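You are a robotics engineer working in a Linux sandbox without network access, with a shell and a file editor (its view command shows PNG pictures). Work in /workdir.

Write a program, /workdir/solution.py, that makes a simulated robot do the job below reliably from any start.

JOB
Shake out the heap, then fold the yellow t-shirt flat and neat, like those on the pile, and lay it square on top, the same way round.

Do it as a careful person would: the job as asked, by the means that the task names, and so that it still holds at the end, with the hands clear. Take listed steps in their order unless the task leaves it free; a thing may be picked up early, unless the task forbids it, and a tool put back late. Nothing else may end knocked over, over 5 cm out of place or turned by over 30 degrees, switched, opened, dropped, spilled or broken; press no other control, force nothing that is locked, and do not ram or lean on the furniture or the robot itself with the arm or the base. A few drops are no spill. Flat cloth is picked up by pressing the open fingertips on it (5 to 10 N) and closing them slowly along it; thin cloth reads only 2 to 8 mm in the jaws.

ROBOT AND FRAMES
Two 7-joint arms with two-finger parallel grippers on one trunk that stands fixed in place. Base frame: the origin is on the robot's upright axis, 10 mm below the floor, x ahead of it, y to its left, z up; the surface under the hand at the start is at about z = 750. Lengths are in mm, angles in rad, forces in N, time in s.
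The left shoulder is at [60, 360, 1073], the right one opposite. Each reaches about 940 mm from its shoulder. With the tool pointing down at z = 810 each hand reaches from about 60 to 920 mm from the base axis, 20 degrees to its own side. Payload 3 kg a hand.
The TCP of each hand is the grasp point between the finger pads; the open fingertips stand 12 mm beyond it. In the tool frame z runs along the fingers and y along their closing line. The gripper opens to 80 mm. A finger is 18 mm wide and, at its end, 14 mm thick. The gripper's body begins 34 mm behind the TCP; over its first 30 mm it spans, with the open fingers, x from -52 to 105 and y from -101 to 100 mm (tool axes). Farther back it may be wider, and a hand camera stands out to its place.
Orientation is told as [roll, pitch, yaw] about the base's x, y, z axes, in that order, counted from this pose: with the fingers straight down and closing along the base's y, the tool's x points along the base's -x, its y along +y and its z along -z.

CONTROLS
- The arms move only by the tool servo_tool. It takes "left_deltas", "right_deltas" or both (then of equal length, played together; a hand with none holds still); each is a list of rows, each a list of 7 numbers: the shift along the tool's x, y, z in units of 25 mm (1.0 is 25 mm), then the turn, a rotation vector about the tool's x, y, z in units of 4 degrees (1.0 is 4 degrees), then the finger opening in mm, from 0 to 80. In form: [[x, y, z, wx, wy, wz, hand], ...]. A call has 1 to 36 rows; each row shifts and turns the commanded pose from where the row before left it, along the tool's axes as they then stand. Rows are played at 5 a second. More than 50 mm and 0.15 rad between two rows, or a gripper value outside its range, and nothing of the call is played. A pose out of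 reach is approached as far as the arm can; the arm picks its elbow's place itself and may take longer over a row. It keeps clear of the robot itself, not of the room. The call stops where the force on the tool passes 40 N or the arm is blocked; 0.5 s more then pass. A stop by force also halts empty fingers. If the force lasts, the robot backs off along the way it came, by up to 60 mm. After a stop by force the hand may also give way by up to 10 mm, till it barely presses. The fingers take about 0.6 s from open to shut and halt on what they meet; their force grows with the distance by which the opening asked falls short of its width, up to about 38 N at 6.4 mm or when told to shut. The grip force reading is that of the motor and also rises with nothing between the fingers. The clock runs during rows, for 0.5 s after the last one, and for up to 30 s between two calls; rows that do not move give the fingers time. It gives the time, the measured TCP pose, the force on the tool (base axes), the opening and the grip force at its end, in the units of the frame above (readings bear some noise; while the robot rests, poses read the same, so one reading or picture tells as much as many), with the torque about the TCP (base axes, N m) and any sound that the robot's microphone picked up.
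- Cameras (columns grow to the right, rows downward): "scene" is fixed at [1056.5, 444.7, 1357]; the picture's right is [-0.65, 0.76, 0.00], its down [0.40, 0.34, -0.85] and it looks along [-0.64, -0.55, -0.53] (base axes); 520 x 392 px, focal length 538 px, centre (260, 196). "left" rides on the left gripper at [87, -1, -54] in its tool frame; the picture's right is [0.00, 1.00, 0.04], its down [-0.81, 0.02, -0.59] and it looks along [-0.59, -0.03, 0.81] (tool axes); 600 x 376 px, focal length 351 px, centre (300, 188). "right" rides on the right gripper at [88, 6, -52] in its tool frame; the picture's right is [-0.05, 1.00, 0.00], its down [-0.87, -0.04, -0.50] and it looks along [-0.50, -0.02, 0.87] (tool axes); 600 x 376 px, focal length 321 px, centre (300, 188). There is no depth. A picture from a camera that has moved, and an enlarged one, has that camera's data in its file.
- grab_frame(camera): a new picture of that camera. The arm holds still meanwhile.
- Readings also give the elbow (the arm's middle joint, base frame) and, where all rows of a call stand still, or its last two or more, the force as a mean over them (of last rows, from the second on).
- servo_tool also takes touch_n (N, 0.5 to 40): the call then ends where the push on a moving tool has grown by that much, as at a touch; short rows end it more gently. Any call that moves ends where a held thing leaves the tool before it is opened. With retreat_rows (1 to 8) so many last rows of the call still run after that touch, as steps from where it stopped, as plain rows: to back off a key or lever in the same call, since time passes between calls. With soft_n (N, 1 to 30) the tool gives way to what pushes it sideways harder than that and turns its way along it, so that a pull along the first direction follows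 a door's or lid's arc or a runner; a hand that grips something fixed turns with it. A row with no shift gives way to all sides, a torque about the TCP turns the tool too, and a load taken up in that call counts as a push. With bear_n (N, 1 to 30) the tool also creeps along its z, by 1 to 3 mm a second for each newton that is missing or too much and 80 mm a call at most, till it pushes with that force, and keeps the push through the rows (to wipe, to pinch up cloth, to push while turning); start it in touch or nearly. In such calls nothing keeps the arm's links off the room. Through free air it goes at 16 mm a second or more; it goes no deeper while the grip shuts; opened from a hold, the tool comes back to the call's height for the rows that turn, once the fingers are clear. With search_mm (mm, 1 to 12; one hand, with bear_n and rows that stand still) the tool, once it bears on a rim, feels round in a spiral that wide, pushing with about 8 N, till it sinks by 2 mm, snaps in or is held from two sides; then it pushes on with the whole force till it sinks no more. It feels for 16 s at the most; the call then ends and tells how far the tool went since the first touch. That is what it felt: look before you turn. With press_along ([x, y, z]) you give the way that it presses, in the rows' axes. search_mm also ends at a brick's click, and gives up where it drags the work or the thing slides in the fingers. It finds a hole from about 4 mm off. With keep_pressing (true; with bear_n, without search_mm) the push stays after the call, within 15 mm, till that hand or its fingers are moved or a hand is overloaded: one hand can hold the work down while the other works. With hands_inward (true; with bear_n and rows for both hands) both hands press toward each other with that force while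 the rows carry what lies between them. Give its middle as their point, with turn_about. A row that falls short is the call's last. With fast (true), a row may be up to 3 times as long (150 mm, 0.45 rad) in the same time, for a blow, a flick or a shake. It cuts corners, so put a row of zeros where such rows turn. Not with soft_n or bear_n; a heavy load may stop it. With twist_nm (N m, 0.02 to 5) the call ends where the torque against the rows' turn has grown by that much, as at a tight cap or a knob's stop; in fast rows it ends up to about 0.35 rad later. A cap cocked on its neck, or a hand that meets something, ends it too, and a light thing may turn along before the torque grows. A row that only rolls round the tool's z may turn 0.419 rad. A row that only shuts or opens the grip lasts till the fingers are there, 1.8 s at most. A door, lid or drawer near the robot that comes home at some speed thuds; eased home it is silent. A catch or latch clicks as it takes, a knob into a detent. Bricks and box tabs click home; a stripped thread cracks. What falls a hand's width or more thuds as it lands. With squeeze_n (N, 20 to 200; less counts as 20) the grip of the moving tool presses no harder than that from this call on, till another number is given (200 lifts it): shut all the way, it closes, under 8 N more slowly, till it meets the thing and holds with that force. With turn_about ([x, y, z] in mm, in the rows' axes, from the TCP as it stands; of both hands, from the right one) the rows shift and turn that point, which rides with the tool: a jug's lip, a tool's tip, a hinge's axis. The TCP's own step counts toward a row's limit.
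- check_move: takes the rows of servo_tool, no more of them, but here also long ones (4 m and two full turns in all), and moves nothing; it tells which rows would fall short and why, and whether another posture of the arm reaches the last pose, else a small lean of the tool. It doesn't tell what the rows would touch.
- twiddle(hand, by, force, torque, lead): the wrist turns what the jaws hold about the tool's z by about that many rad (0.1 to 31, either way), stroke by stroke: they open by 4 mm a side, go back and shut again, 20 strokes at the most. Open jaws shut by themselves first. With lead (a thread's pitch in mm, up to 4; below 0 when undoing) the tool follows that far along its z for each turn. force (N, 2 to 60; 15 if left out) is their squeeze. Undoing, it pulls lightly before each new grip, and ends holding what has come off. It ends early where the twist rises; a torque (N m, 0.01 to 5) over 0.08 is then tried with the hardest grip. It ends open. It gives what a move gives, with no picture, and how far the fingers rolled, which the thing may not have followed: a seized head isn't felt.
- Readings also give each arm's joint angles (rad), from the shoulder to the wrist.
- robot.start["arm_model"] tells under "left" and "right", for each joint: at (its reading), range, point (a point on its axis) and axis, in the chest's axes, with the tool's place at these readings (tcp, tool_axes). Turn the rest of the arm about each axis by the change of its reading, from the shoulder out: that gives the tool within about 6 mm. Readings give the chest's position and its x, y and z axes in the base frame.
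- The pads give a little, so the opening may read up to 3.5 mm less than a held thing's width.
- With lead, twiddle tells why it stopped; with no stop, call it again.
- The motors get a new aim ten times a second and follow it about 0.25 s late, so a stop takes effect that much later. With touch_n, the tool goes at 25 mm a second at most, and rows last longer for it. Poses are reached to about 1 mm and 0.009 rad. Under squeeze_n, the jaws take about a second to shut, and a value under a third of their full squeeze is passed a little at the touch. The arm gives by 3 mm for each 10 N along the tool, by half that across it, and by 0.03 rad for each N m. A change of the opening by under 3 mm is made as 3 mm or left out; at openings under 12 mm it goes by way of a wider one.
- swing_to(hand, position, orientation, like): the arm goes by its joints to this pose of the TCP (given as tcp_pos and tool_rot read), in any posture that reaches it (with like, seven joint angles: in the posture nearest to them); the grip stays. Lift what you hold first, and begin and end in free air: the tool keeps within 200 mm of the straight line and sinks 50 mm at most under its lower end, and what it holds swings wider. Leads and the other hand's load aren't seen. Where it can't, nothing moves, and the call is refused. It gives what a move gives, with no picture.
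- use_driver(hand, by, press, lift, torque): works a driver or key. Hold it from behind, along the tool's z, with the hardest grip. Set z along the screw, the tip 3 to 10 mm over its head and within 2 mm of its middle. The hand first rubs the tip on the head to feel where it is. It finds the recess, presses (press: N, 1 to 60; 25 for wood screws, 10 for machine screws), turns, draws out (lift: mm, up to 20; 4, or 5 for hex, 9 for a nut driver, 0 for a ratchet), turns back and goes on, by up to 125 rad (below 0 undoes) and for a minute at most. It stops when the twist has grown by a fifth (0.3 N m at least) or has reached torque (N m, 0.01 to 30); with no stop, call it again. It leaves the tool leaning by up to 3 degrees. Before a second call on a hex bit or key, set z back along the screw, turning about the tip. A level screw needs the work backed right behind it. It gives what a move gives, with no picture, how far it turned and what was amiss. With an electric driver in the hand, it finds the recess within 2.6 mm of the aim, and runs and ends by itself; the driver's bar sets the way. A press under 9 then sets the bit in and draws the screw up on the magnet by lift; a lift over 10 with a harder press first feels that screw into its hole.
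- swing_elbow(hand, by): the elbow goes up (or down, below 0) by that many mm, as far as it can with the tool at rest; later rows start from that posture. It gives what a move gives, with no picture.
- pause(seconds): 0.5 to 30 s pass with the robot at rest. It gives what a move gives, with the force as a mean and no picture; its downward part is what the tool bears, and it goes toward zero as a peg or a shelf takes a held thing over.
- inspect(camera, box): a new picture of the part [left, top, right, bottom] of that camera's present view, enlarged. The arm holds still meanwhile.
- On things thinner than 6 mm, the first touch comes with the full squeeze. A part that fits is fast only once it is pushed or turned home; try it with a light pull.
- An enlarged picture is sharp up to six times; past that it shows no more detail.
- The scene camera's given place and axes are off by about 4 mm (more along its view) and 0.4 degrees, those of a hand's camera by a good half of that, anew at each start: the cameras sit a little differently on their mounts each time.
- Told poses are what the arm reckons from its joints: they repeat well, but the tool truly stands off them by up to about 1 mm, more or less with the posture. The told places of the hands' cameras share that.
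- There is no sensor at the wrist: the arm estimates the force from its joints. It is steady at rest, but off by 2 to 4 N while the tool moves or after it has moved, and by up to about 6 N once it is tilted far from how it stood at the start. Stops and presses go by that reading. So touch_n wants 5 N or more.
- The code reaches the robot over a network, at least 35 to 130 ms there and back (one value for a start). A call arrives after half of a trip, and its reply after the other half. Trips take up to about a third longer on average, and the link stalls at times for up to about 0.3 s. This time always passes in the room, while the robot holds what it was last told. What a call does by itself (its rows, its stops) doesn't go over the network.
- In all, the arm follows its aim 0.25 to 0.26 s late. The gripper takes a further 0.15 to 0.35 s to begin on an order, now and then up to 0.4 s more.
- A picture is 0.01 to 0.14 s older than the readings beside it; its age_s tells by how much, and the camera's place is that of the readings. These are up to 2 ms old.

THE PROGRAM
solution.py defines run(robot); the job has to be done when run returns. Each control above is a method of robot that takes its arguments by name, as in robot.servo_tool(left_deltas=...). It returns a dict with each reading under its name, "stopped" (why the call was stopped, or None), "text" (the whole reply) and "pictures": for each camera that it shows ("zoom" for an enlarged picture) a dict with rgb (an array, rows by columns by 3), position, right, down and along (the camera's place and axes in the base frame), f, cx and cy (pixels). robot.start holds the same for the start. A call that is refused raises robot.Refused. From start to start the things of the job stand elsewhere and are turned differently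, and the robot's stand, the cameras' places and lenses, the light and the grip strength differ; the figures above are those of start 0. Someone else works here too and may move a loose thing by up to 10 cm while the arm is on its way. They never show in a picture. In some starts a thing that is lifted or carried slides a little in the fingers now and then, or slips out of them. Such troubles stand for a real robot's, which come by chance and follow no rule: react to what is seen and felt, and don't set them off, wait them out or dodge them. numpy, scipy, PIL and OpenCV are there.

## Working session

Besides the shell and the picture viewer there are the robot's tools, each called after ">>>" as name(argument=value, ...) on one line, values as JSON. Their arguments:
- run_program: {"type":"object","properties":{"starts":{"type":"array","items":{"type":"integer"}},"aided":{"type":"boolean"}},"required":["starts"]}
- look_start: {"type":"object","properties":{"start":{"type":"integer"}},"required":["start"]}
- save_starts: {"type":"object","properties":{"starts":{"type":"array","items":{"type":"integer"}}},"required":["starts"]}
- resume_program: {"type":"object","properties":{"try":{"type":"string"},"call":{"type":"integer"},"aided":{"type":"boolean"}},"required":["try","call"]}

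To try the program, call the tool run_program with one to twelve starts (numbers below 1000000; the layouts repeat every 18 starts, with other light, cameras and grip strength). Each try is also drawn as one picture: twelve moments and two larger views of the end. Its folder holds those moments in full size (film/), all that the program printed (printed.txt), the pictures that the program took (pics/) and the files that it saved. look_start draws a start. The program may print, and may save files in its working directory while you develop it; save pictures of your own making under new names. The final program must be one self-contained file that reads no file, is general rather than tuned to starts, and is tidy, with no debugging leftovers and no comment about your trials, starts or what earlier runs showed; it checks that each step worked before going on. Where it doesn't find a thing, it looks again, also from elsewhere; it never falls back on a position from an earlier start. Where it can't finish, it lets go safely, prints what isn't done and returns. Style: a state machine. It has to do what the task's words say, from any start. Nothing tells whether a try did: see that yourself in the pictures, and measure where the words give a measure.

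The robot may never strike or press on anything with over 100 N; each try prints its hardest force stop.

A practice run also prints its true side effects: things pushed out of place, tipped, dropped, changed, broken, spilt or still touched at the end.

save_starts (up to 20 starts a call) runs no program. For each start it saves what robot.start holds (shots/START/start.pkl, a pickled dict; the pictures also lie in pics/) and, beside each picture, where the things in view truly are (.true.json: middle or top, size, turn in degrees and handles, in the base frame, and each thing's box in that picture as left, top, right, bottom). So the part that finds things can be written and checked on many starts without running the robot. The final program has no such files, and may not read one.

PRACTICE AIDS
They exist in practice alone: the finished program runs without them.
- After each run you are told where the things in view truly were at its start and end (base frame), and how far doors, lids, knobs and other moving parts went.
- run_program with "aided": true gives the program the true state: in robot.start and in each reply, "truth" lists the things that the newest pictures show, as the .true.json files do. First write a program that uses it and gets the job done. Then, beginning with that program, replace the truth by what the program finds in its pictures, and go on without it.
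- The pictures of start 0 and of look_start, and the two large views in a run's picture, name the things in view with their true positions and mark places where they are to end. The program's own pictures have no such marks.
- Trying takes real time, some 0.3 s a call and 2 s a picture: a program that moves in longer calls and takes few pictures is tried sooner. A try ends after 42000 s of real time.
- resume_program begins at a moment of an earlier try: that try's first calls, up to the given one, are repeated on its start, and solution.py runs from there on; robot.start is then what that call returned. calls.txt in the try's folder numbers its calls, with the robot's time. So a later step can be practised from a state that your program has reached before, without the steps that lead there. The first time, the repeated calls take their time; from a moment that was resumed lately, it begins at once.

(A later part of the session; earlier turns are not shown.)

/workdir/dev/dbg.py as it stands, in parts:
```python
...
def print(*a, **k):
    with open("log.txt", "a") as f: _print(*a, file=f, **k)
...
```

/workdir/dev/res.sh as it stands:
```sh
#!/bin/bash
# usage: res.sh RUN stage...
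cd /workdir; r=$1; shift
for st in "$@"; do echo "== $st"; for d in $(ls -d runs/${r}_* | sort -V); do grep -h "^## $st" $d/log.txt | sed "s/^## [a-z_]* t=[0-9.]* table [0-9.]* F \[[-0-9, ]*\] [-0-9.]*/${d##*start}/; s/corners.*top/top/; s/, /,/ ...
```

View /workdir/pics/sheet.png

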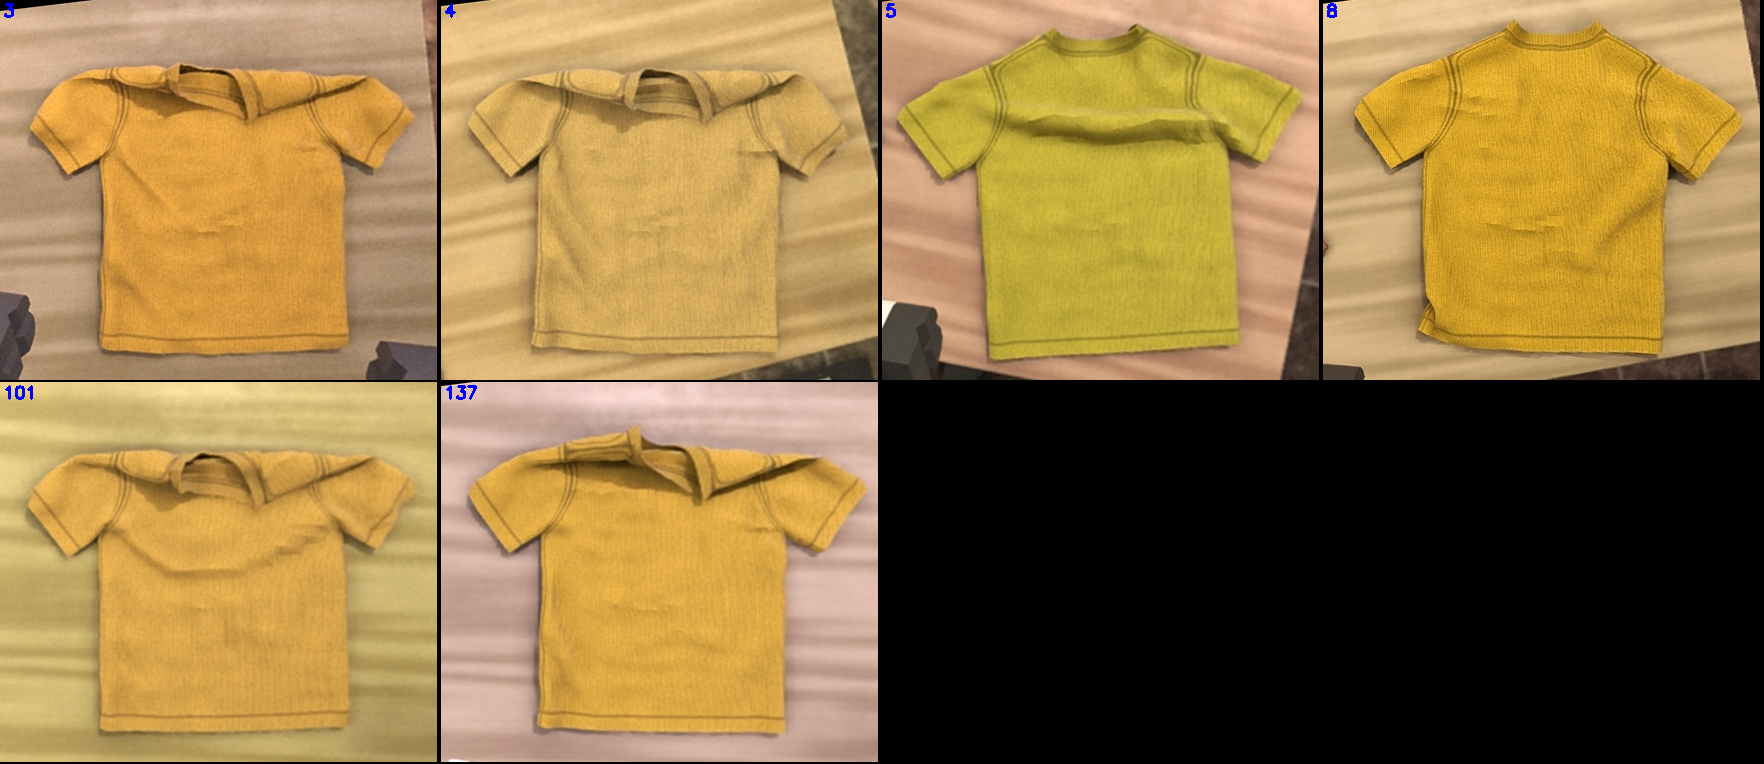

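```bash
cd /workdir && cat dev/multi.py | head -30; cat dev/ids.py | cut -c1-200; grep -H "pinch/press" runs/01[0-3]_*/log.txt | grep -E " g([0-9]|[12][0-9]) " | sed 's/ q[-0-9.,]*//g; s/runs.//; s/.log.txt//' | cut -c1-190; echo; grep -h "pinch/press" runs/01[0-3]_*/log.txt | wc -l; cat runs/013_start5/calls.txt | sed -n 48,56p | cut -c1-300; ls runs | grep -E "start[0-9]+_"
```

```text
import sys;sys.path.insert(0,'dev')
from view import *
# usage: multi.py RUN width idx... (indices among program pictures, in order)
ds=sorted(glob.glob(f'runs/{sys.argv[1]}_*'),key=lambda d:int(''.join(c for c in d.split('start')[1].split('_')[0] if c.isdigit())))
import os
if os.environ.get("S"): ds=[d for d in ds if d.split("start")[1] in os.environ["S"].split()]
idx=[int(a) for a in sys.argv[3:]];w=int(sys.argv[2]);ims=[]
for d in ds:
    fs=[f for f in sorted(glob.glob(d+'/pics/*.png')) if not os.path.basename(f).startswith('000')]
    for i in idx:
        try: im=cv2.imread(fs[i]);n=os.path.basename(fs[i])[:-4]
        except IndexError: im=np.zeros((376,600,3),'uint8');n=''
        if im.shape[1]!=600: im=cv2.resize(im,(600,376))
        cv2.putText(im,d.split('start')[1]+' '+n,(4,24),0,.8,(0,0,255),2);ims.append(im)
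cols=len(idx)*max(1,1600//(w*len(idx)))
sheet(ims,'pics/sheet.png',cols,w)
IDS={3: [650.0, 256.0, 1006.0, 516.8, -245.5, 1027.9], 83: [544.5, 187.7, 1001.9, 492.1, -189.9, 986.2], 56: [543.5, 210.6, 993.5, 495.0, -256.8, 1022.3], 5002: [522.6, 184.5, 1009.0, 640.6, -206.7, 1
def start_id(robot):
    q=np.array(robot.start['left_tcp_pos']+robot.start['right_tcp_pos'])
    return min(IDS,key=lambda k:np.linalg.norm(q-IDS[k]))
010_start1:[18] shake/take/pinch/press  t=27.5 r20 | l [594, 184, 749] Fz7 o3.0 g24 | r [526, -58, 748] Fz7 o2.9 g23 
010_start1:[29] fold_left/fold_side/take/pinch/press  t=51.8 r22 | l [710, 174, 749] Fz7 o2.5 g23 | r [507, 143, 750] Fz8 o2.3 g23 
010_start1:[38] fold_right/fold_side/take/pinch/press  t=69.5 r19 | l [479, -100, 751] Fz8 o2.2 g23 | r [656, -135, 748] Fz7 o2.8 g23 
010_start101:[47] fold_half/take/pinch/press  t=86.7 r57 | l [744, 42, 761] Fz8 o2.8 g37 | r [743, -67, 759] Fz8 o3.4 g11 
010_start101:[59] stack/pinch/press  t=112.5 r27 | l [410, -2, 757] Fz7 o0.0 g29 
010_start15:[18] shake/take/pinch/press  t=26.3 r18 | l [428, 151, 753] Fz7 o2.3 g23 | r [391, -98, 753] Fz7 o2.7 g24 
010_start15:[29] fold_left/fold_side/take/pinch/press  t=50.8 r27 | l [664, 162, 753] Fz7 o2.3 g23 | r [456, 105, 755] Fz8 o2.3 g23 
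010_start15:[38] fold_right/fold_side/take/pinch/press  t=68.5 r18 | l [444, -140, 755] Fz8 o2.3 g23 | r [651, -204, 753] Fz8 o2.3 g24 
010_start15:[47] fold_half/take/pinch/press  t=95.3 r43 | l [753, 34, 756] Fz8 o2.3 g23 | r [752, -77, 756] Fz7 o3.1 g8 
010_start2:[47] fold_half/take/pinch/press  t=87.7 r44 | l [773, 79, 766] Fz8 o3.4 g17 | r [786, -27, 766] Fz8 o2.9 g11 
010_start3:[18] shake/take/pinch/press  t=27.3 r19 | l [402, 110, 746] Fz6 o3.1 g30 | r [474, -129, 747] Fz6 o3.1 g29 
010_start3:[29] fold_left/fold_side/take/pinch/press  t=50.6 r24 | l [650, 187, 748] Fz7 o2.5 g29 | r [449, 141, 749] Fz8 o2.9 g29 
010_start3:[38] fold_right/fold_side/take/pinch/press  t=72.1 r15 | l [432, -96, 749] Fz7 o2.3 g29 | r [603, -126, 747] Fz7 o2.2 g29 
010_start6:[18] shake/take/pinch/press  t=24.5 r16 | l [572, 135, 764] Fz6 o2.5 g25 | r [558, -113, 764] Fz8 o2.5 g26 
010_start6:[29] fold_left/fold_side/take/pinch/press  t=47.5 r20 | l [676, 173, 764] Fz8 o2.9 g25 | r [481, 114, 766] Fz8 o2.0 g25 
010_start6:[38] fold_right/fold_side/take/pinch/press  t=66.0 r16 | l [485, -130, 766] Fz9 o2.9 g25 | r [695, -179, 764] Fz7 o2.5 g25 
010_start6:[47] fold_half/take/pinch/press  t=83.1 r19 | l [766, 67, 767] Fz7 o3.1 g25 | r [774, -39, 768] Fz8 o3.4 g25 
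010_start6:[59] stack/pinch/press  t=106.0 r18 | l [451, -12, 766] Fz8 o2.9 g25 
010_start7:[18] shake/take/pinch/press  t=27.0 r20 | l [527, 140, 758] Fz9 o2.6 g29 | r [525, -110, 758] Fz7 o2.4 g29 
010_start7:[29] fold_left/fold_side/take/pinch/press  t=47.9 r18 | l [660, 159, 758] Fz7 o2.8 g30 | r [474, 110, 760] Fz6 o2.2 g29 
010_start7:[38] fold_right/fold_side/take/pinch/press  t=68.8 r15 | l [484, -135, 760] Fz9 o2.3 g29 | r [683, -175, 758] Fz8 o2.4 g30 
010_start7:[47] fold_half/take/pinch/press  t=92.9 r26 | l [766, 61, 759] Fz7 o2.6 g28 | r [773, -46, 761] Fz8 o3.6 g29 
010_start7:[59] stack/pinch/press  t=120.7 r21 | l [446, -17, 757] Fz10 o2.5 g29 
011_start1:[18] shake/take/pinch/press  t=27.6 r38 | l [604, 204, 749] Fz8 o0.0 g18 | r [525, -79, 748] Fz6 o2.0 g23 
011_start119:[18] shake/take/pinch/press  t=27.5 r33 | l [403, 136, 758] Fz7 o2.2 g25 | r [380, -143, 758] Fz7 o2.4 g25 
011_start119:[29] fold_left/fold_side/take/pinch/press  t=48.9 r25 | l [673, 181, 758] Fz6 o2.4 g25 | r [458, 120, 760] Fz7 o2.4 g25 
011_start119:[39] fold_right/fold_side/take/pinch/press  t=69.9 r21 | l [440, -116, 760] Fz8 o2.2 g25 | r [654, -203, 758] Fz7 o1.9 g25 
011_start15:[18] shake/take/pinch/press  t=27.6 r39 | l [432, 166, 753] Fz7 o2.0 g23 | r [390, -115, 753] Fz5 o2.3 g24 
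011_start15:[29] fold_left/fold_side/take/pinch/press  t=52.1 r27 | l [672, 191, 753] Fz6 o2.0 g23 | r [445, 106, 755] Fz8 o2.0 g23 
011_start15:[39] fold_right/fold_side/take/pinch/press  t=70.3 r23 | l [450, -142, 755] Fz8 o2.3 g23 | r [686, -212, 753] Fz6 o2.0 g22 
011_start15:[49] fold_half/take/pinch/press  t=93.6 r82 | l [754, 43, 756] Fz7 o4.3 g8 | r [757, -66, 756] Fz7 o5.9 g4 
011_start3:[18] shake/take/pinch/press  t=26.1 r34 | l [402, 137, 746] Fz6 o2.0 g29 | r [490, -150, 746] Fz7 o2.3 g29 
011_start3:[29] fold_left/fold_side/take/pinch/press  t=49.7 r25 | l [658, 203, 747] Fz7 o2.2 g29 | r [451, 137, 749] Fz8 o2.3 g29 
011_start3:[39] fold_right/fold_side/take/pinch/press  t=68.6 r38 | l [443, -104, 748] Fz6 o2.2 g29 | r [661, -174, 748] Fz6 o1.1 g28 
011_start3:[49] fold_half/take/pinch/press  t=88.2 r58 | l [746, 65, 750] Fz8 o3.8 g29 | r [747, -44, 750] Fz7 o2.2 g29 
011_start3:[61] stack/pinch/press  t=114.3 r141 | l [419, 0, 749] Fz8 o4.0 g6 
011_start6:[18] shake/take/pinch/press  t=28.0 r41 | l [585, 168, 764] Fz9 o0.0 g20 | r [565, -147, 764] Fz6 o0.0 g19 
011_start7:[18] shake/take/pinch/press  t=28.9 r33 | l [543, 180, 758] Fz8 o2.2 g29 | r [539, -149, 758] Fz7 o2.2 g29 
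011_start7:[29] fold_left/fold_side/take/pinch/press  t=50.9 r20 | l [654, 167, 757] Fz9 o2.1 g29 | r [476, 111, 760] Fz7 o1.9 g29 
011_start7:[39] fold_right/fold_side/take/pinch/press  t=71.1 r28 | l [500, -138, 760] Fz8 o2.1 g29 | r [727, -178, 758] Fz7 o2.6 g28 
011_start7:[49] fold_half/take/pinch/press  t=93.5 r99 | l [781, 74, 761] Fz8 o4.2 g9 | r [790, -34, 761] Fz7 o2.8 g7 
011_start7:[61] stack/pinch/press  t=115.5 r58 | l [472, -18, 762] Fz9 o3.9 g29 
012_start1:[18] shake/take/pinch/press  t=27.2 r23 | l [604, 198, 749] Fz7 o2.7 g23 | r [527, -76, 748] Fz9 o3.3 g23 
012_start1:[29] fold_left/fold_side/take/pinch/press  t=49.2 r20 | l [738, 186, 749] Fz6 o1.9 g23 | r [509, 146, 750] Fz7 o2.1 g23 
012_start1:[39] fold_right/fold_side/take/pinch/press  t=66.3 r31 | l [472, -95, 751] Fz5 o2.2 g22 | r [680, -202, 748] Fz7 o2.2 g23 
012_start1:[49] fold_half/take/pinch/press  t=85.5 r41 | l [792, 38, 753] Fz6 o3.5 g23 | r [778, -70, 750] Fz8 o3.9 g23 
012_start119:[18] shake/take/pinch/press  t=27.4 r22 | l [408, 137, 758] Fz7 o2.4 g24 | r [385, -145, 758] Fz9 o2.4 g25 
012_start119:[29] fold_left/fold_side/take/pinch/press  t=48.7 r16 | l [677, 186, 758] Fz6 o2.2 g25 | r [452, 123, 760] Fz7 o2.4 g24 
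012_start119:[39] fold_right/fold_side/take/pinch/press  t=66.2 r26 | l [444, -118, 760] Fz7 o2.6 g25 | r [664, -201, 758] Fz6 o2.2 g25 
012_start119:[49] fold_half/take/pinch/press  t=83.5 r66 | l [747, 44, 762] Fz6 o4.1 g26 | r [743, -63, 762] Fz9 o3.6 g25 
012_start137:[49] fold_half/take/pinch/press  t=85.1 r92 | l [746, 43, 761] Fz8 o2.7 g39 | r [742, -66, 761] Fz7 o5.3 g8 
012_start15:[18] shake/take/pinch/press  t=25.6 r24 | l [436, 168, 753] Fz8 o2.3 g23 | r [395, -117, 753] Fz6 o2.3 g23 
012_start15:[29] fold_left/fold_side/take/pinch/press  t=50.2 r29 | l [665, 193, 753] Fz8 o2.0 g23 | r [446, 112, 755] Fz6 o2.0 g23 
012_start15:[39] fold_right/fold_side/take/pinch/press  t=67.6 r27 | l [449, -133, 755] Fz8 o2.3 g23 | r [678, -201, 753] Fz7 o2.0 g23 
012_start15:[49] fold_half/take/pinch/press  t=85.9 r58 | l [745, 52, 756] Fz7 o3.1 g23 | r [750, -56, 756] Fz7 o4.7 g24 
012_start3:[18] shake/take/pinch/press  t=26.3 r24 | l [402, 129, 746] Fz9 o2.9 g30 | r [484, -144, 746] Fz7 o2.5 g29 
012_start3:[29] fold_left/fold_side/take/pinch/press  t=49.7 r22 | l [640, 196, 746] Fz7 o2.0 g28 | r [449, 131, 749] Fz7 o2.9 g29 
012_start3:[39] fold_right/fold_side/take/pinch/press  t=68.2 r36 | l [446, -100, 749] Fz6 o2.3 g29 | r [652, -161, 747] Fz6 o1.8 g29 
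012_start4:[49] fold_half/take/pinch/press  t=99.0 r90 | l [759, 39, 755] Fz7 o3.0 g40 | r [758, -70, 755] Fz8 o6.5 g7 
012_start6:[18] shake/take/pinch/press  t=26.4 r27 | l [580, 153, 764] Fz8 o2.5 g25 | r [562, -130, 764] Fz9 o2.5 g25 
012_start6:[29] fold_left/fold_side/take/pinch/press  t=49.0 r22 | l [689, 192, 764] Fz8 o2.0 g25 | r [474, 99, 766] Fz6 o2.3 g26 
012_start6:[39] fold_right/fold_side/take/pinch/press  t=68.9 r33 | l [490, -142, 766] Fz8 o3.1 g25 | r [722, -200, 764] Fz7 o2.2 g25 
012_start6:[49] fold_half/take/pinch/press  t=87.2 r40 | l [780, 54, 767] Fz8 o3.1 g25 | r [786, -56, 768] Fz8 o5.0 g25 
012_start7:[18] shake/take/pinch/press  t=27.1 r20 | l [532, 157, 758] Fz6 o2.4 g29 | r [531, -127, 758] Fz7 o2.4 g29 
012_start7:[29] fold_left/fold_side/take/pinch/press  t=50.0 r17 | l [690, 201, 758] Fz7 o1.8 g29 | r [476, 109, 760] Fz9 o2.4 g29 
012_start7:[39] fold_right/fold_side/take/pinch/press  t=68.7 r29 | l [491, -134, 760] Fz6 o2.2 g29 | r [721, -185, 758] Fz7 o1.9 g29 
012_start7:[49] fold_half/take/pinch/press  t=90.8 r105 | l [772, 76, 761] Fz8 o3.7 g29 | r [786, -32, 761] Fz7 o8.1 g6 
012_start8:[49] fold_half/take/pinch/press  t=89.1 r105 | l [780, 48, 765] Fz7 o6.3 g6 | r [772, -60, 765] Fz9 o6.7 g6 
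013_start1:[18] shake/take/pinch/press  t=27.6 r24 | l [602, 201, 748] Fz7 o2.4 g23 | r [526, -75, 747] Fz7 o2.5 g23 
013_start1:[29] fold_left/fold_side/take/pinch/press  t=51.0 r15 | l [724, 180, 749] Fz8 o2.0 g23 | r [504, 141, 750] Fz6 o2.3 g23 
013_start1:[39] fold_right/fold_side/take/pinch/press  t=68.8 r18 | l [470, -100, 751] Fz7 o2.2 g23 | r [672, -196, 748] Fz8 o2.4 g24 
013_start1:[49] fold_half/take/pinch/press  t=94.0 r71 | l [779, 40, 752] Fz8 o5.8 g15 | r [768, -68, 751] Fz8 o4.1 g23 
013_start1:[66] stack/pinch/press  t=134.2 r69 | l [488, 6, 754] Fz9 o6.9 g6 
013_start119:[18] shake/take/pinch/press  t=24.1 r21 | l [407, 137, 758] Fz7 o2.4 g26 | r [384, -144, 758] Fz7 o2.4 g25 
013_start119:[29] fold_left/fold_side/take/pinch/press  t=46.1 r17 | l [674, 184, 758] Fz9 o2.4 g25 | r [451, 116, 760] Fz6 o2.4 g25 
013_start119:[39] fold_right/fold_side/take/pinch/press  t=64.4 r18 | l [445, -124, 760] Fz7 o2.4 g25 | r [664, -203, 759] Fz7 o2.4 g25 
013_start119:[49] fold_half/take/pinch/press  t=86.9 r81 | l [749, 38, 761] Fz7 o7.7 g5 | r [747, -72, 762] Fz7 o3.6 g25 
013_start15:[18] shake/take/pinch/press  t=25.5 r23 | l [436, 167, 753] Fz5 o2.3 g23 | r [393, -117, 753] Fz5 o2.3 g23 
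013_start15:[29] fold_left/fold_side/take/pinch/press  t=47.6 r18 | l [663, 187, 753] Fz6 o2.0 g23 | r [448, 110, 755] Fz7 o2.3 g23 
013_start15:[39] fold_right/fold_side/take/pinch/press  t=63.0 r18 | l [452, -137, 755] Fz8 o2.7 g24 | r [676, -199, 753] Fz8 o2.0 g23 
013_start15:[49] fold_half/take/pinch/press  t=81.6 r50 | l [746, 47, 756] Fz7 o3.5 g23 | r [751, -61, 757] Fz8 o3.1 g23 
013_start3:[18] shake/take/pinch/press  t=26.6 r22 | l [401, 128, 746] Fz7 o2.3 g29 | r [484, -143, 746] Fz6 o2.3 g30 
013_start3:[29] shake/take/pinch/press  t=50.2 r29 | l [675, 156, 747] Fz8 o3.1 g29 | r [677, -128, 747] Fz6 o3.2 g29 
013_start5:[50] fold_half/take/pinch/press  t=96.2 r87 | l [759, 35, 765] Fz8 o6.7 g7 | r [761, -76, 765] Fz7 o2.8 g43 
013_start6:[18] shake/take/pinch/press  t=26.1 r28 | l [579, 153, 764] Fz7 o2.3 g25 | r [562, -130, 764] Fz8 o2.3 g25 
013_start6:[29] fold_left/fold_side/take/pinch/press  t=48.8 r17 | l [691, 198, 764] Fz7 o2.0 g24 | r [476, 108, 766] Fz9 o2.3 g25 
013_start6:[39] fold_right/fold_side/take/pinch/press  t=66.3 r19 | l [494, -137, 766] Fz6 o2.2 g25 | r [725, -190, 764] Fz8 o2.2 g25 
013_start6:[49] fold_half/take/pinch/press  t=89.0 r74 | l [780, 59, 767] Fz8 o3.2 g25 | r [791, -48, 768] Fz8 o7.7 g5 
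013_start7:[18] shake/take/pinch/press  t=27.5 r27 | l [532, 156, 757] Fz8 o2.3 g29 | r [531, -126, 758] Fz7 o2.4 g29 
013_start7:[29] fold_left/fold_side/take/pinch/press  t=52.7 r18 | l [678, 195, 758] Fz6 o1.6 g29 | r [470, 103, 760] Fz8 o2.3 g29 
013_start7:[39] fold_right/fold_side/take/pinch/press  t=71.0 r18 | l [493, -139, 760] Fz7 o2.2 g29 | r [717, -185, 758] Fz8 o1.9 g29 
013_start7:[49] fold_half/take/pinch/press  t=97.2 r87 | l [768, 63, 761] Fz7 o6.7 g6 | r [782, -44, 761] Fz7 o6.5 g4 
013_start7:[64] stack/pinch/press  t=120.5 r31 | l [484, -24, 761] Fz8 o5.2 g18 
013_start8:[49] fold_half/take/pinch/press  t=88.8 r84 | l [774, 44, 766] Fz8 o7.0 g10 | r [771, -65, 765] Fz8 o3.0 g39 
013_start8:[64] stack/pinch/press  t=119.6 r57 | l [489, -3, 767] Fz9 o7.0 g12 

170
48 87.9 s servo_tool
49 89.8 s servo_tool
50 96.2 s servo_tool
51 97.0 s servo_tool
52 97.8 s servo_tool
53 102.6 s servo_tool
54 102.7 s grab_frame
55 108.9 s servo_tool
56 110.1 s servo_tool
```

```bash
cd /workdir && S="1 5 6 7 8 15 119" W=2000 python3 dev/tops.py 013 330 fold_half:left fold_half:right check:left
```

```text
(no output)
```

View /workdir/pics/sheet.png

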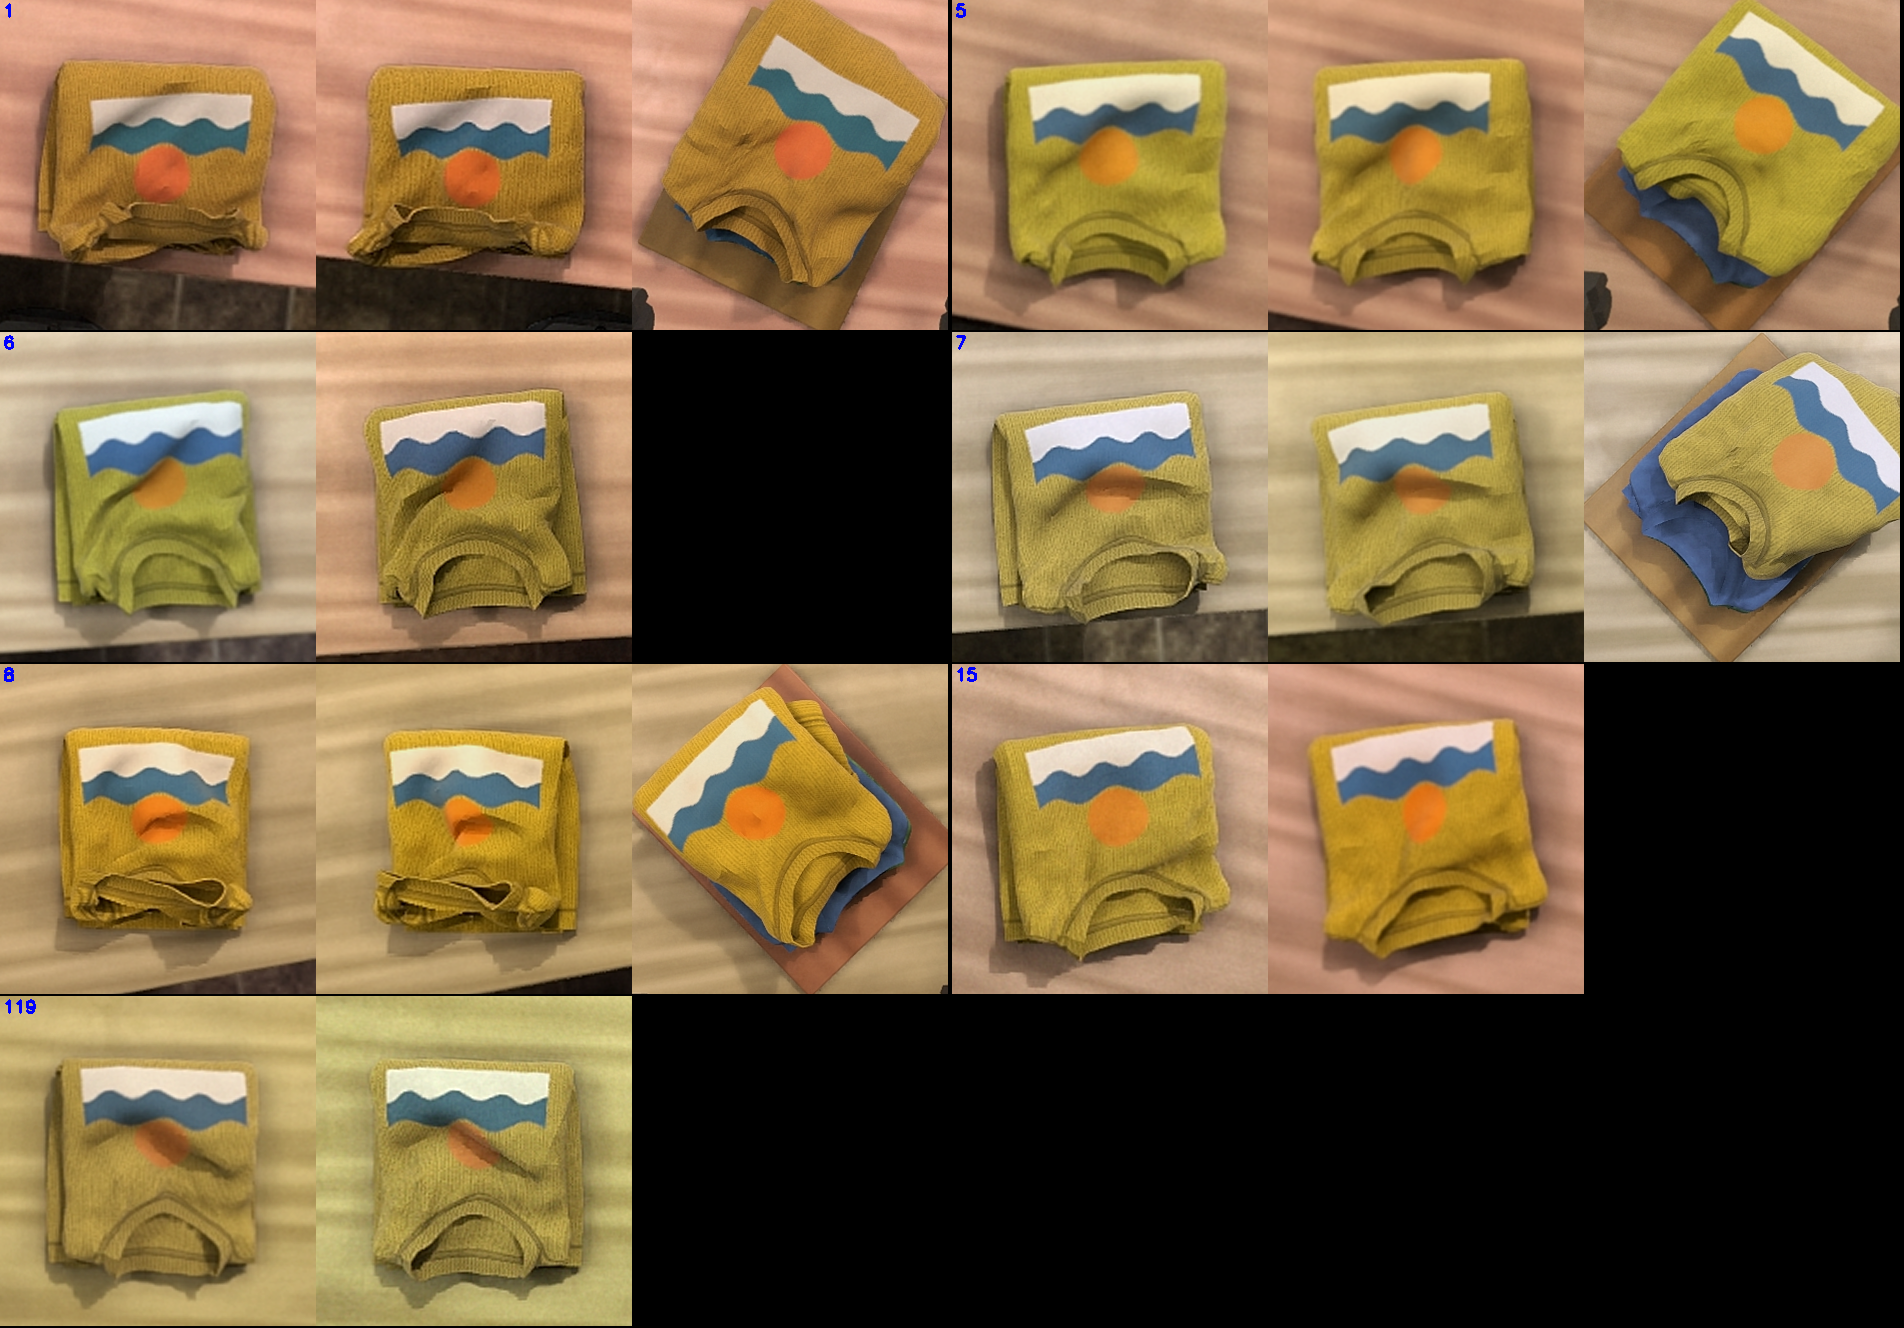

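```bash
cd /workdir && cat > dev/land.py <<'E'
import sys,re,glob,numpy as np
sys.path.insert(0,'dev')
ds=sorted(glob.glob(f'runs/{sys.argv[1]}_*'),key=lambda d:int(d.split('start')[1]))
for d in ds:
    L=open(d+'/log.txt').read().split('\n')
    st=[l for l in L if l.startswith('## stack')]
    if not st: continue
    m=re.search(r'table ([\d.]+) F \[(-?\d+), (-?\d+)\] (-?[\d.]+)',st[0]);zt=float(m[1]);o=np.array([float(m[2]),float(m[3])]);a=np.radians(float(m[4]))
    dn=np.array([np.cos(a),np.sin(a)]);y=(a+np.pi/2)%np.pi;lf=np.array([np.cos(y),np.sin(y)])
    c=[l for l in L if re.search(r'\] stack/(lay/)?carry',l)]
    if not c: continue
    p=np.array(eval(re.search(r'l (\[.*?\])',c[-1])[1]))
    print(d.split('start')[1],L[0][11:90],'ang',m[4],'tcp',np.round([(p[:2]-o)@dn,(p[:2]-o)@lf,p[2]-zt]),re.search(r' o[\d.]+ g\d+',c[-1])[0],'\n    ',st[0].split('|')[1])
E
python3 dev/land.py 013; python3 dev/land.py 011; python3 dev/land.py 010; dev/res.sh 013 fold_half; grep -h "^## fold_half" runs/013_*/log.txt | sed 's/.*corners/corners/'; grep -E "fold_half|TROUBLE|## find|fold_right t" runs/013_start2/log.txt | cut -c1-330
```

```text
1 {} {'taut': (-2, 0, 3, 6), 'pile_open': 45, 'pile_path': ((20, 2), (40, 5), (52 ang -25.6 tcp [-21.   1.  70.]  o6.3 g5 
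      neck [-67, 0, 54] own [[-29, -33, 48], [-6, 67, 54], [-29, -29, 68], [6, 21, 58]] corners [[119, 57, 50], [-53, 80, 64], [-70, -62, 64], [87, -89, 56]] top 78 open 0.31
5 {} {'lean': 15} ang -41.8 tcp [-29.   1.  70.]  o3.8 g43 
      neck [-42, 13, 58] own [[-42, -35, 63], [-44, 32, 64], [5, -31, 60], [9, 18, 51]] corners [[100, 84, 50], [-51, 79, 68], [-39, -71, 80], [103, -69, 61]] top 85 open 0.27
7 {} {'taut': (-2, 0, 3, 6), 'carry_bite': 54} ang -45.7 tcp [-17.  -0.  70.]  o4.5 g29 
      neck [-27, -6, 60] own [[4, -37, 48], [19, -45, 47], [15, -37, 72], [21, 15, 60]] corners [[122, 43, 37], [-29, 65, 53], [-43, -52, 48], [101, -102, 15]] top 87 open 0.26
8 {} {'taut': (-8, 6, 6, 6), 'pile_open': 45, 'pile_path': ((20, 2), (40, 5), (52 ang 44.5 tcp [-28.  -0.  70.]  o6.3 g10 
      neck [-54, 14, 51] own [[30, -45, 64], [-39, 17, 63], [13, -33, 68], [-7, -30, 49]] corners [[89, -64, 65], [101, 76, 47], [-72, 48, 71], [-48, -61, 60]] top 92 open 0.25
3 {'T': 150, 'bite': 20} ang 29.8 tcp [-51.  -1.  65.]  o3.4 g4 
      neck [-38, 0, 47] own [[-10, -168, 14], [-14, -154, 14], [-1, -68, 63], [7, -73, 68]] corners [[119, -97, 27], [2, 36, 71], [-64, -129, 10], [30, -218, 2]] top 91 open 0.31
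5 {'T': 165, 'bite': 20, 'twist': 29, 'taut': 0} ang -41.9 tcp [-43.   2.  66.]  o4.0 g43 
      neck [-46, 2, 47] own [[140, -128, 15], [96, -123, 12], [-37, -30, 61], [-23, 17, 49]] corners [[189, -92, 13], [-56, 77, 56], [-77, -59, 53], [190, -126, 11]] top 79 open 0.35
7 {'T': 165, 'bite': 18, 'end_far': 23, 'end_near': 22} ang -45.8 tcp [-47.  -1.  67.]  o3.6 g29 
      neck [-53, 5, 48] own [[33, -171, 10], [90, -156, 15], [43, -82, 47], [-7, 21, 51]] corners [[-21, 53, 59], [-69, -24, 63], [42, -173, 9], [161, -76, 22]] top 75 open 0.33
8 {'T': 150, 'bite': 18, 'taut': -3, 'cuff_bite': 24, 'hem_bite': 22} ang 44.4 tcp [-44.  -0.  67.]  o4.8 g39 
      neck [-42, 9, 52] own [[-40, -11, 59], [30, 22, 55], [-18, -23, 69], [24, -29, 61]] corners [[81, -86, 67], [104, 40, 54], [-49, 65, 57], [-75, -43, 51]] top 91 open 0.25
101 {'T': 150, 'bite': 20, 'twist': 29, 'half_end': 50} ang -9.9 tcp [-43.   1.  66.]  o3.4 g37 
      neck [-47, -10, 48] own [[102, -152, 11], [62, -142, 11], [-26, -23, 55], [40, -86, 36]] corners [[158, -145, 2], [-49, 66, 49], [-70, 26, 53], [100, -154, 5]] top 87 open 0.31
137 {'T': 180, 'bite': 16, 'taut': 0, 'lane': 90} ang -9.8 tcp [-33.   0.  67.]  o4.1 g39 
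      neck [15, -13, 64] own [[98, -167, 10], [39, -129, 11], [-42, -32, 60], [-38, 47, 50]] corners [[137, -156, 5], [-33, 68, 74], [-65, 27, 63], [91, -166, 2]] top 88 open 0.31
2 rvey/part  t=1.3 r1 | l [501, 263, 1030] Fz-0 o80.0 g0 q0.1,-0.2,0.1,2.4,0.0,0. ang 42.5 tcp [-50.  -0.  66.]  o1.8 g45 
      neck [-32, 23, 48] own [[-25, -166, 17], [-69, -112, 31], [6, 79, 49], [-34, -24, 47]] corners [[7, -187, 11], [69, 88, 53], [-32, 62, 50], [-85, -100, 24]] top 108 open 0.33
6 rvey/part  t=1.3 r1 | l [610, 224, 1041] Fz0 o79.9 g0 q0.2,0.1,0.1,2.0,-0.0,1.0 ang -31.8 tcp [-49.  -0.  67.]  o2.5 g25 
      neck [-46, -16, 52] own [[141, -133, 14], [57, -162, 14], [6, 43, 48], [45, -125, 34]] corners [[43, 59, 52], [-62, 30, 48], [28, -167, 13], [187, -117, 12]] top 91 open 0.36
7 rvey/part  t=1.3 r1 | l [588, 220, 1072] Fz-1 o80.0 g0 q0.2,-0.0,0.1,2.1,0.0,1. ang -45.7 tcp [-54.   1.  65.]  o2.4 g29 
      neck [-50, -4, 53] own [[169, -158, 13], [90, -184, 15], [25, -51, 47], [72, -95, 22]] corners [[-9, 44, 60], [-48, 41, 60], [54, -188, 12], [210, -145, 8]] top 94 open 0.35
== fold_half
1 rect 0,0 0.0 size 139,163 over 12 | neck -32,-3,38 own -63,-25,12 -57,34,8 -51,-33,14 -26,18,6 top 64
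2 rect 165,0 0.0 size 335,148 over 13 | neck -3,-2,1 own 328,-28,17 324,31,18 68,-46,13 70,45,25 top 31
5 rect 0,0 0.0 size 152,157 over 8 | neck -75,13,14 own -65,-27,13 -64,29,11 -21,-29,14 -25,13,5 top 46
6 rect 0,0 0.0 size 128,151 over 30 | neck -62,-2,16 own -56,-33,13 -50,31,14 -3,-49,16 -12,46,11 top 44
7 rect 0,0 0.0 size 142,159 over 15 | neck -69,-11,22 own -57,-30,12 -56,39,17 -5,-32,13 -18,14,12 top 49
8 rect 0,0 0.0 size 149,145 over 1 | neck -38,11,35 own -69,-27,13 -62,16,14 -8,-29,17 -33,-27,9 top 59
15 rect 0,0 0.0 size 121,158 over 40 | neck -57,-7,25 own -54,-25,19 -44,37,13 3,-33,20 6,-8,4 top 44
119 rect 0,0 0.0 size 117,157 over 43 | neck -57,-4,9 own -52,-33,13 -48,40,17 7,-43,14 5,34,9 top 40
corners [[69, -81, 12], [71, 71, 14], [-73, 69, 42], [-72, -71, 2]] top 64 open 0.26
corners [[103, -73, 12], [105, 71, 11], [-52, 81, 9], [-52, -81, 7]] top 40 open 0.28
corners [[98, -77, 8], [95, 75, 15], [-49, 85, 11], [-62, -65, 3]] top 44 open 0.28
corners [[4, 74, 7], [332, 77, 5], [333, -73, 11], [2, -70, 7]] top 31 open 0.53
corners [[71, -79, 22], [77, 75, 18], [-68, 76, 12], [-70, -74, 11]] top 46 open 0.26
corners [[95, -74, 16], [90, 70, 7], [-56, 77, 11], [-59, -81, 9]] top 44 open 0.26
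corners [[88, -76, 16], [84, 73, 12], [-58, 80, 9], [-62, -77, 11]] top 49 open 0.27
corners [[72, 75, 15], [-68, 73, 11], [-73, -71, 5], [73, -64, 11]] top 59 open 0.25
## find t=18.1 table 748.1 F [523, -45] 17.7 size [1.004 1.017] pile [617, 397] 42.5 [172, 161] place [817, 18] 185.5 | neck [2, 3, 1] own [[344, -134, 3], [345, 136, 5], [76, 211, 4], [75, -206, 3]] corners [[344, -134, 3], [345, 136, 5], [76, 211, 4], [75, -206, 3]] top 9 open 1.0
## fold_right t=88.4 table 748.1 F [805, 22] 187.0 edges [[-74, 72], [-73, 74], [-74, 75], [-76, 76], [-76, 75]] | neck [-3, -2, 1] own [[328, -28, 17], [324, 31, 18], [68, -46, 12], [70, 45, 26]] corners [[-1, 66, 9], [332, 77, 5], [333, -73, 11], [2, -70, 7]] top 31 open 0.53
[48] fold_half/take/enter  t=92.0 r2 | l [790, 77, 822] Fz-1 o44.0 g0 q0.4,1.0,-0.2,1.1,0.6,0.9,-1.5 | r [804, -37, 822] Fz-2 o44.0 g0 q0.4,1.4,-0.3,0.6,0.7,1.3,-1.5 
[49] fold_half/take/pinch  t=94.1 r11 | l [790, 78, 767] Fz2 o44.0 g0 q0.4,1.1,-0.1,1.1,0.6,0.9,-1.5 | r [800, -37, 785] Fz-1 o44.0 g0 q0.4,1.5,-0.2,0.4,0.6,1.3,-1.5 NOTE right hand out of reach, approached as far as the arm can: row 3 (row 3: the arm is stretched; short by 19.0 mm and 0.0 rad)
!! TROUBLE fold_half the right hand fell short by 19 mm
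## fold_half t=94.1 table 748.1 F [805, 22] 187.0 rect [165, 0] 0.0 size [335, 148] over 13 | neck [-3, -2, 1] own [[328, -28, 17], [324, 31, 18], [68, -46, 13], [70, 45, 25]] corners [[4, 74, 7], [332, 77, 5], [333, -73, 11], [2, -70, 7]] top 31 open 0.53
```

```bash
cd /workdir && S="1 5 7 8" W=2000 python3 dev/tops.py 013 300 'fold_half!:left:0' 'stack!:left:1' 'stack!:left:2' 'check!:left'
```

```text
(no output)
```

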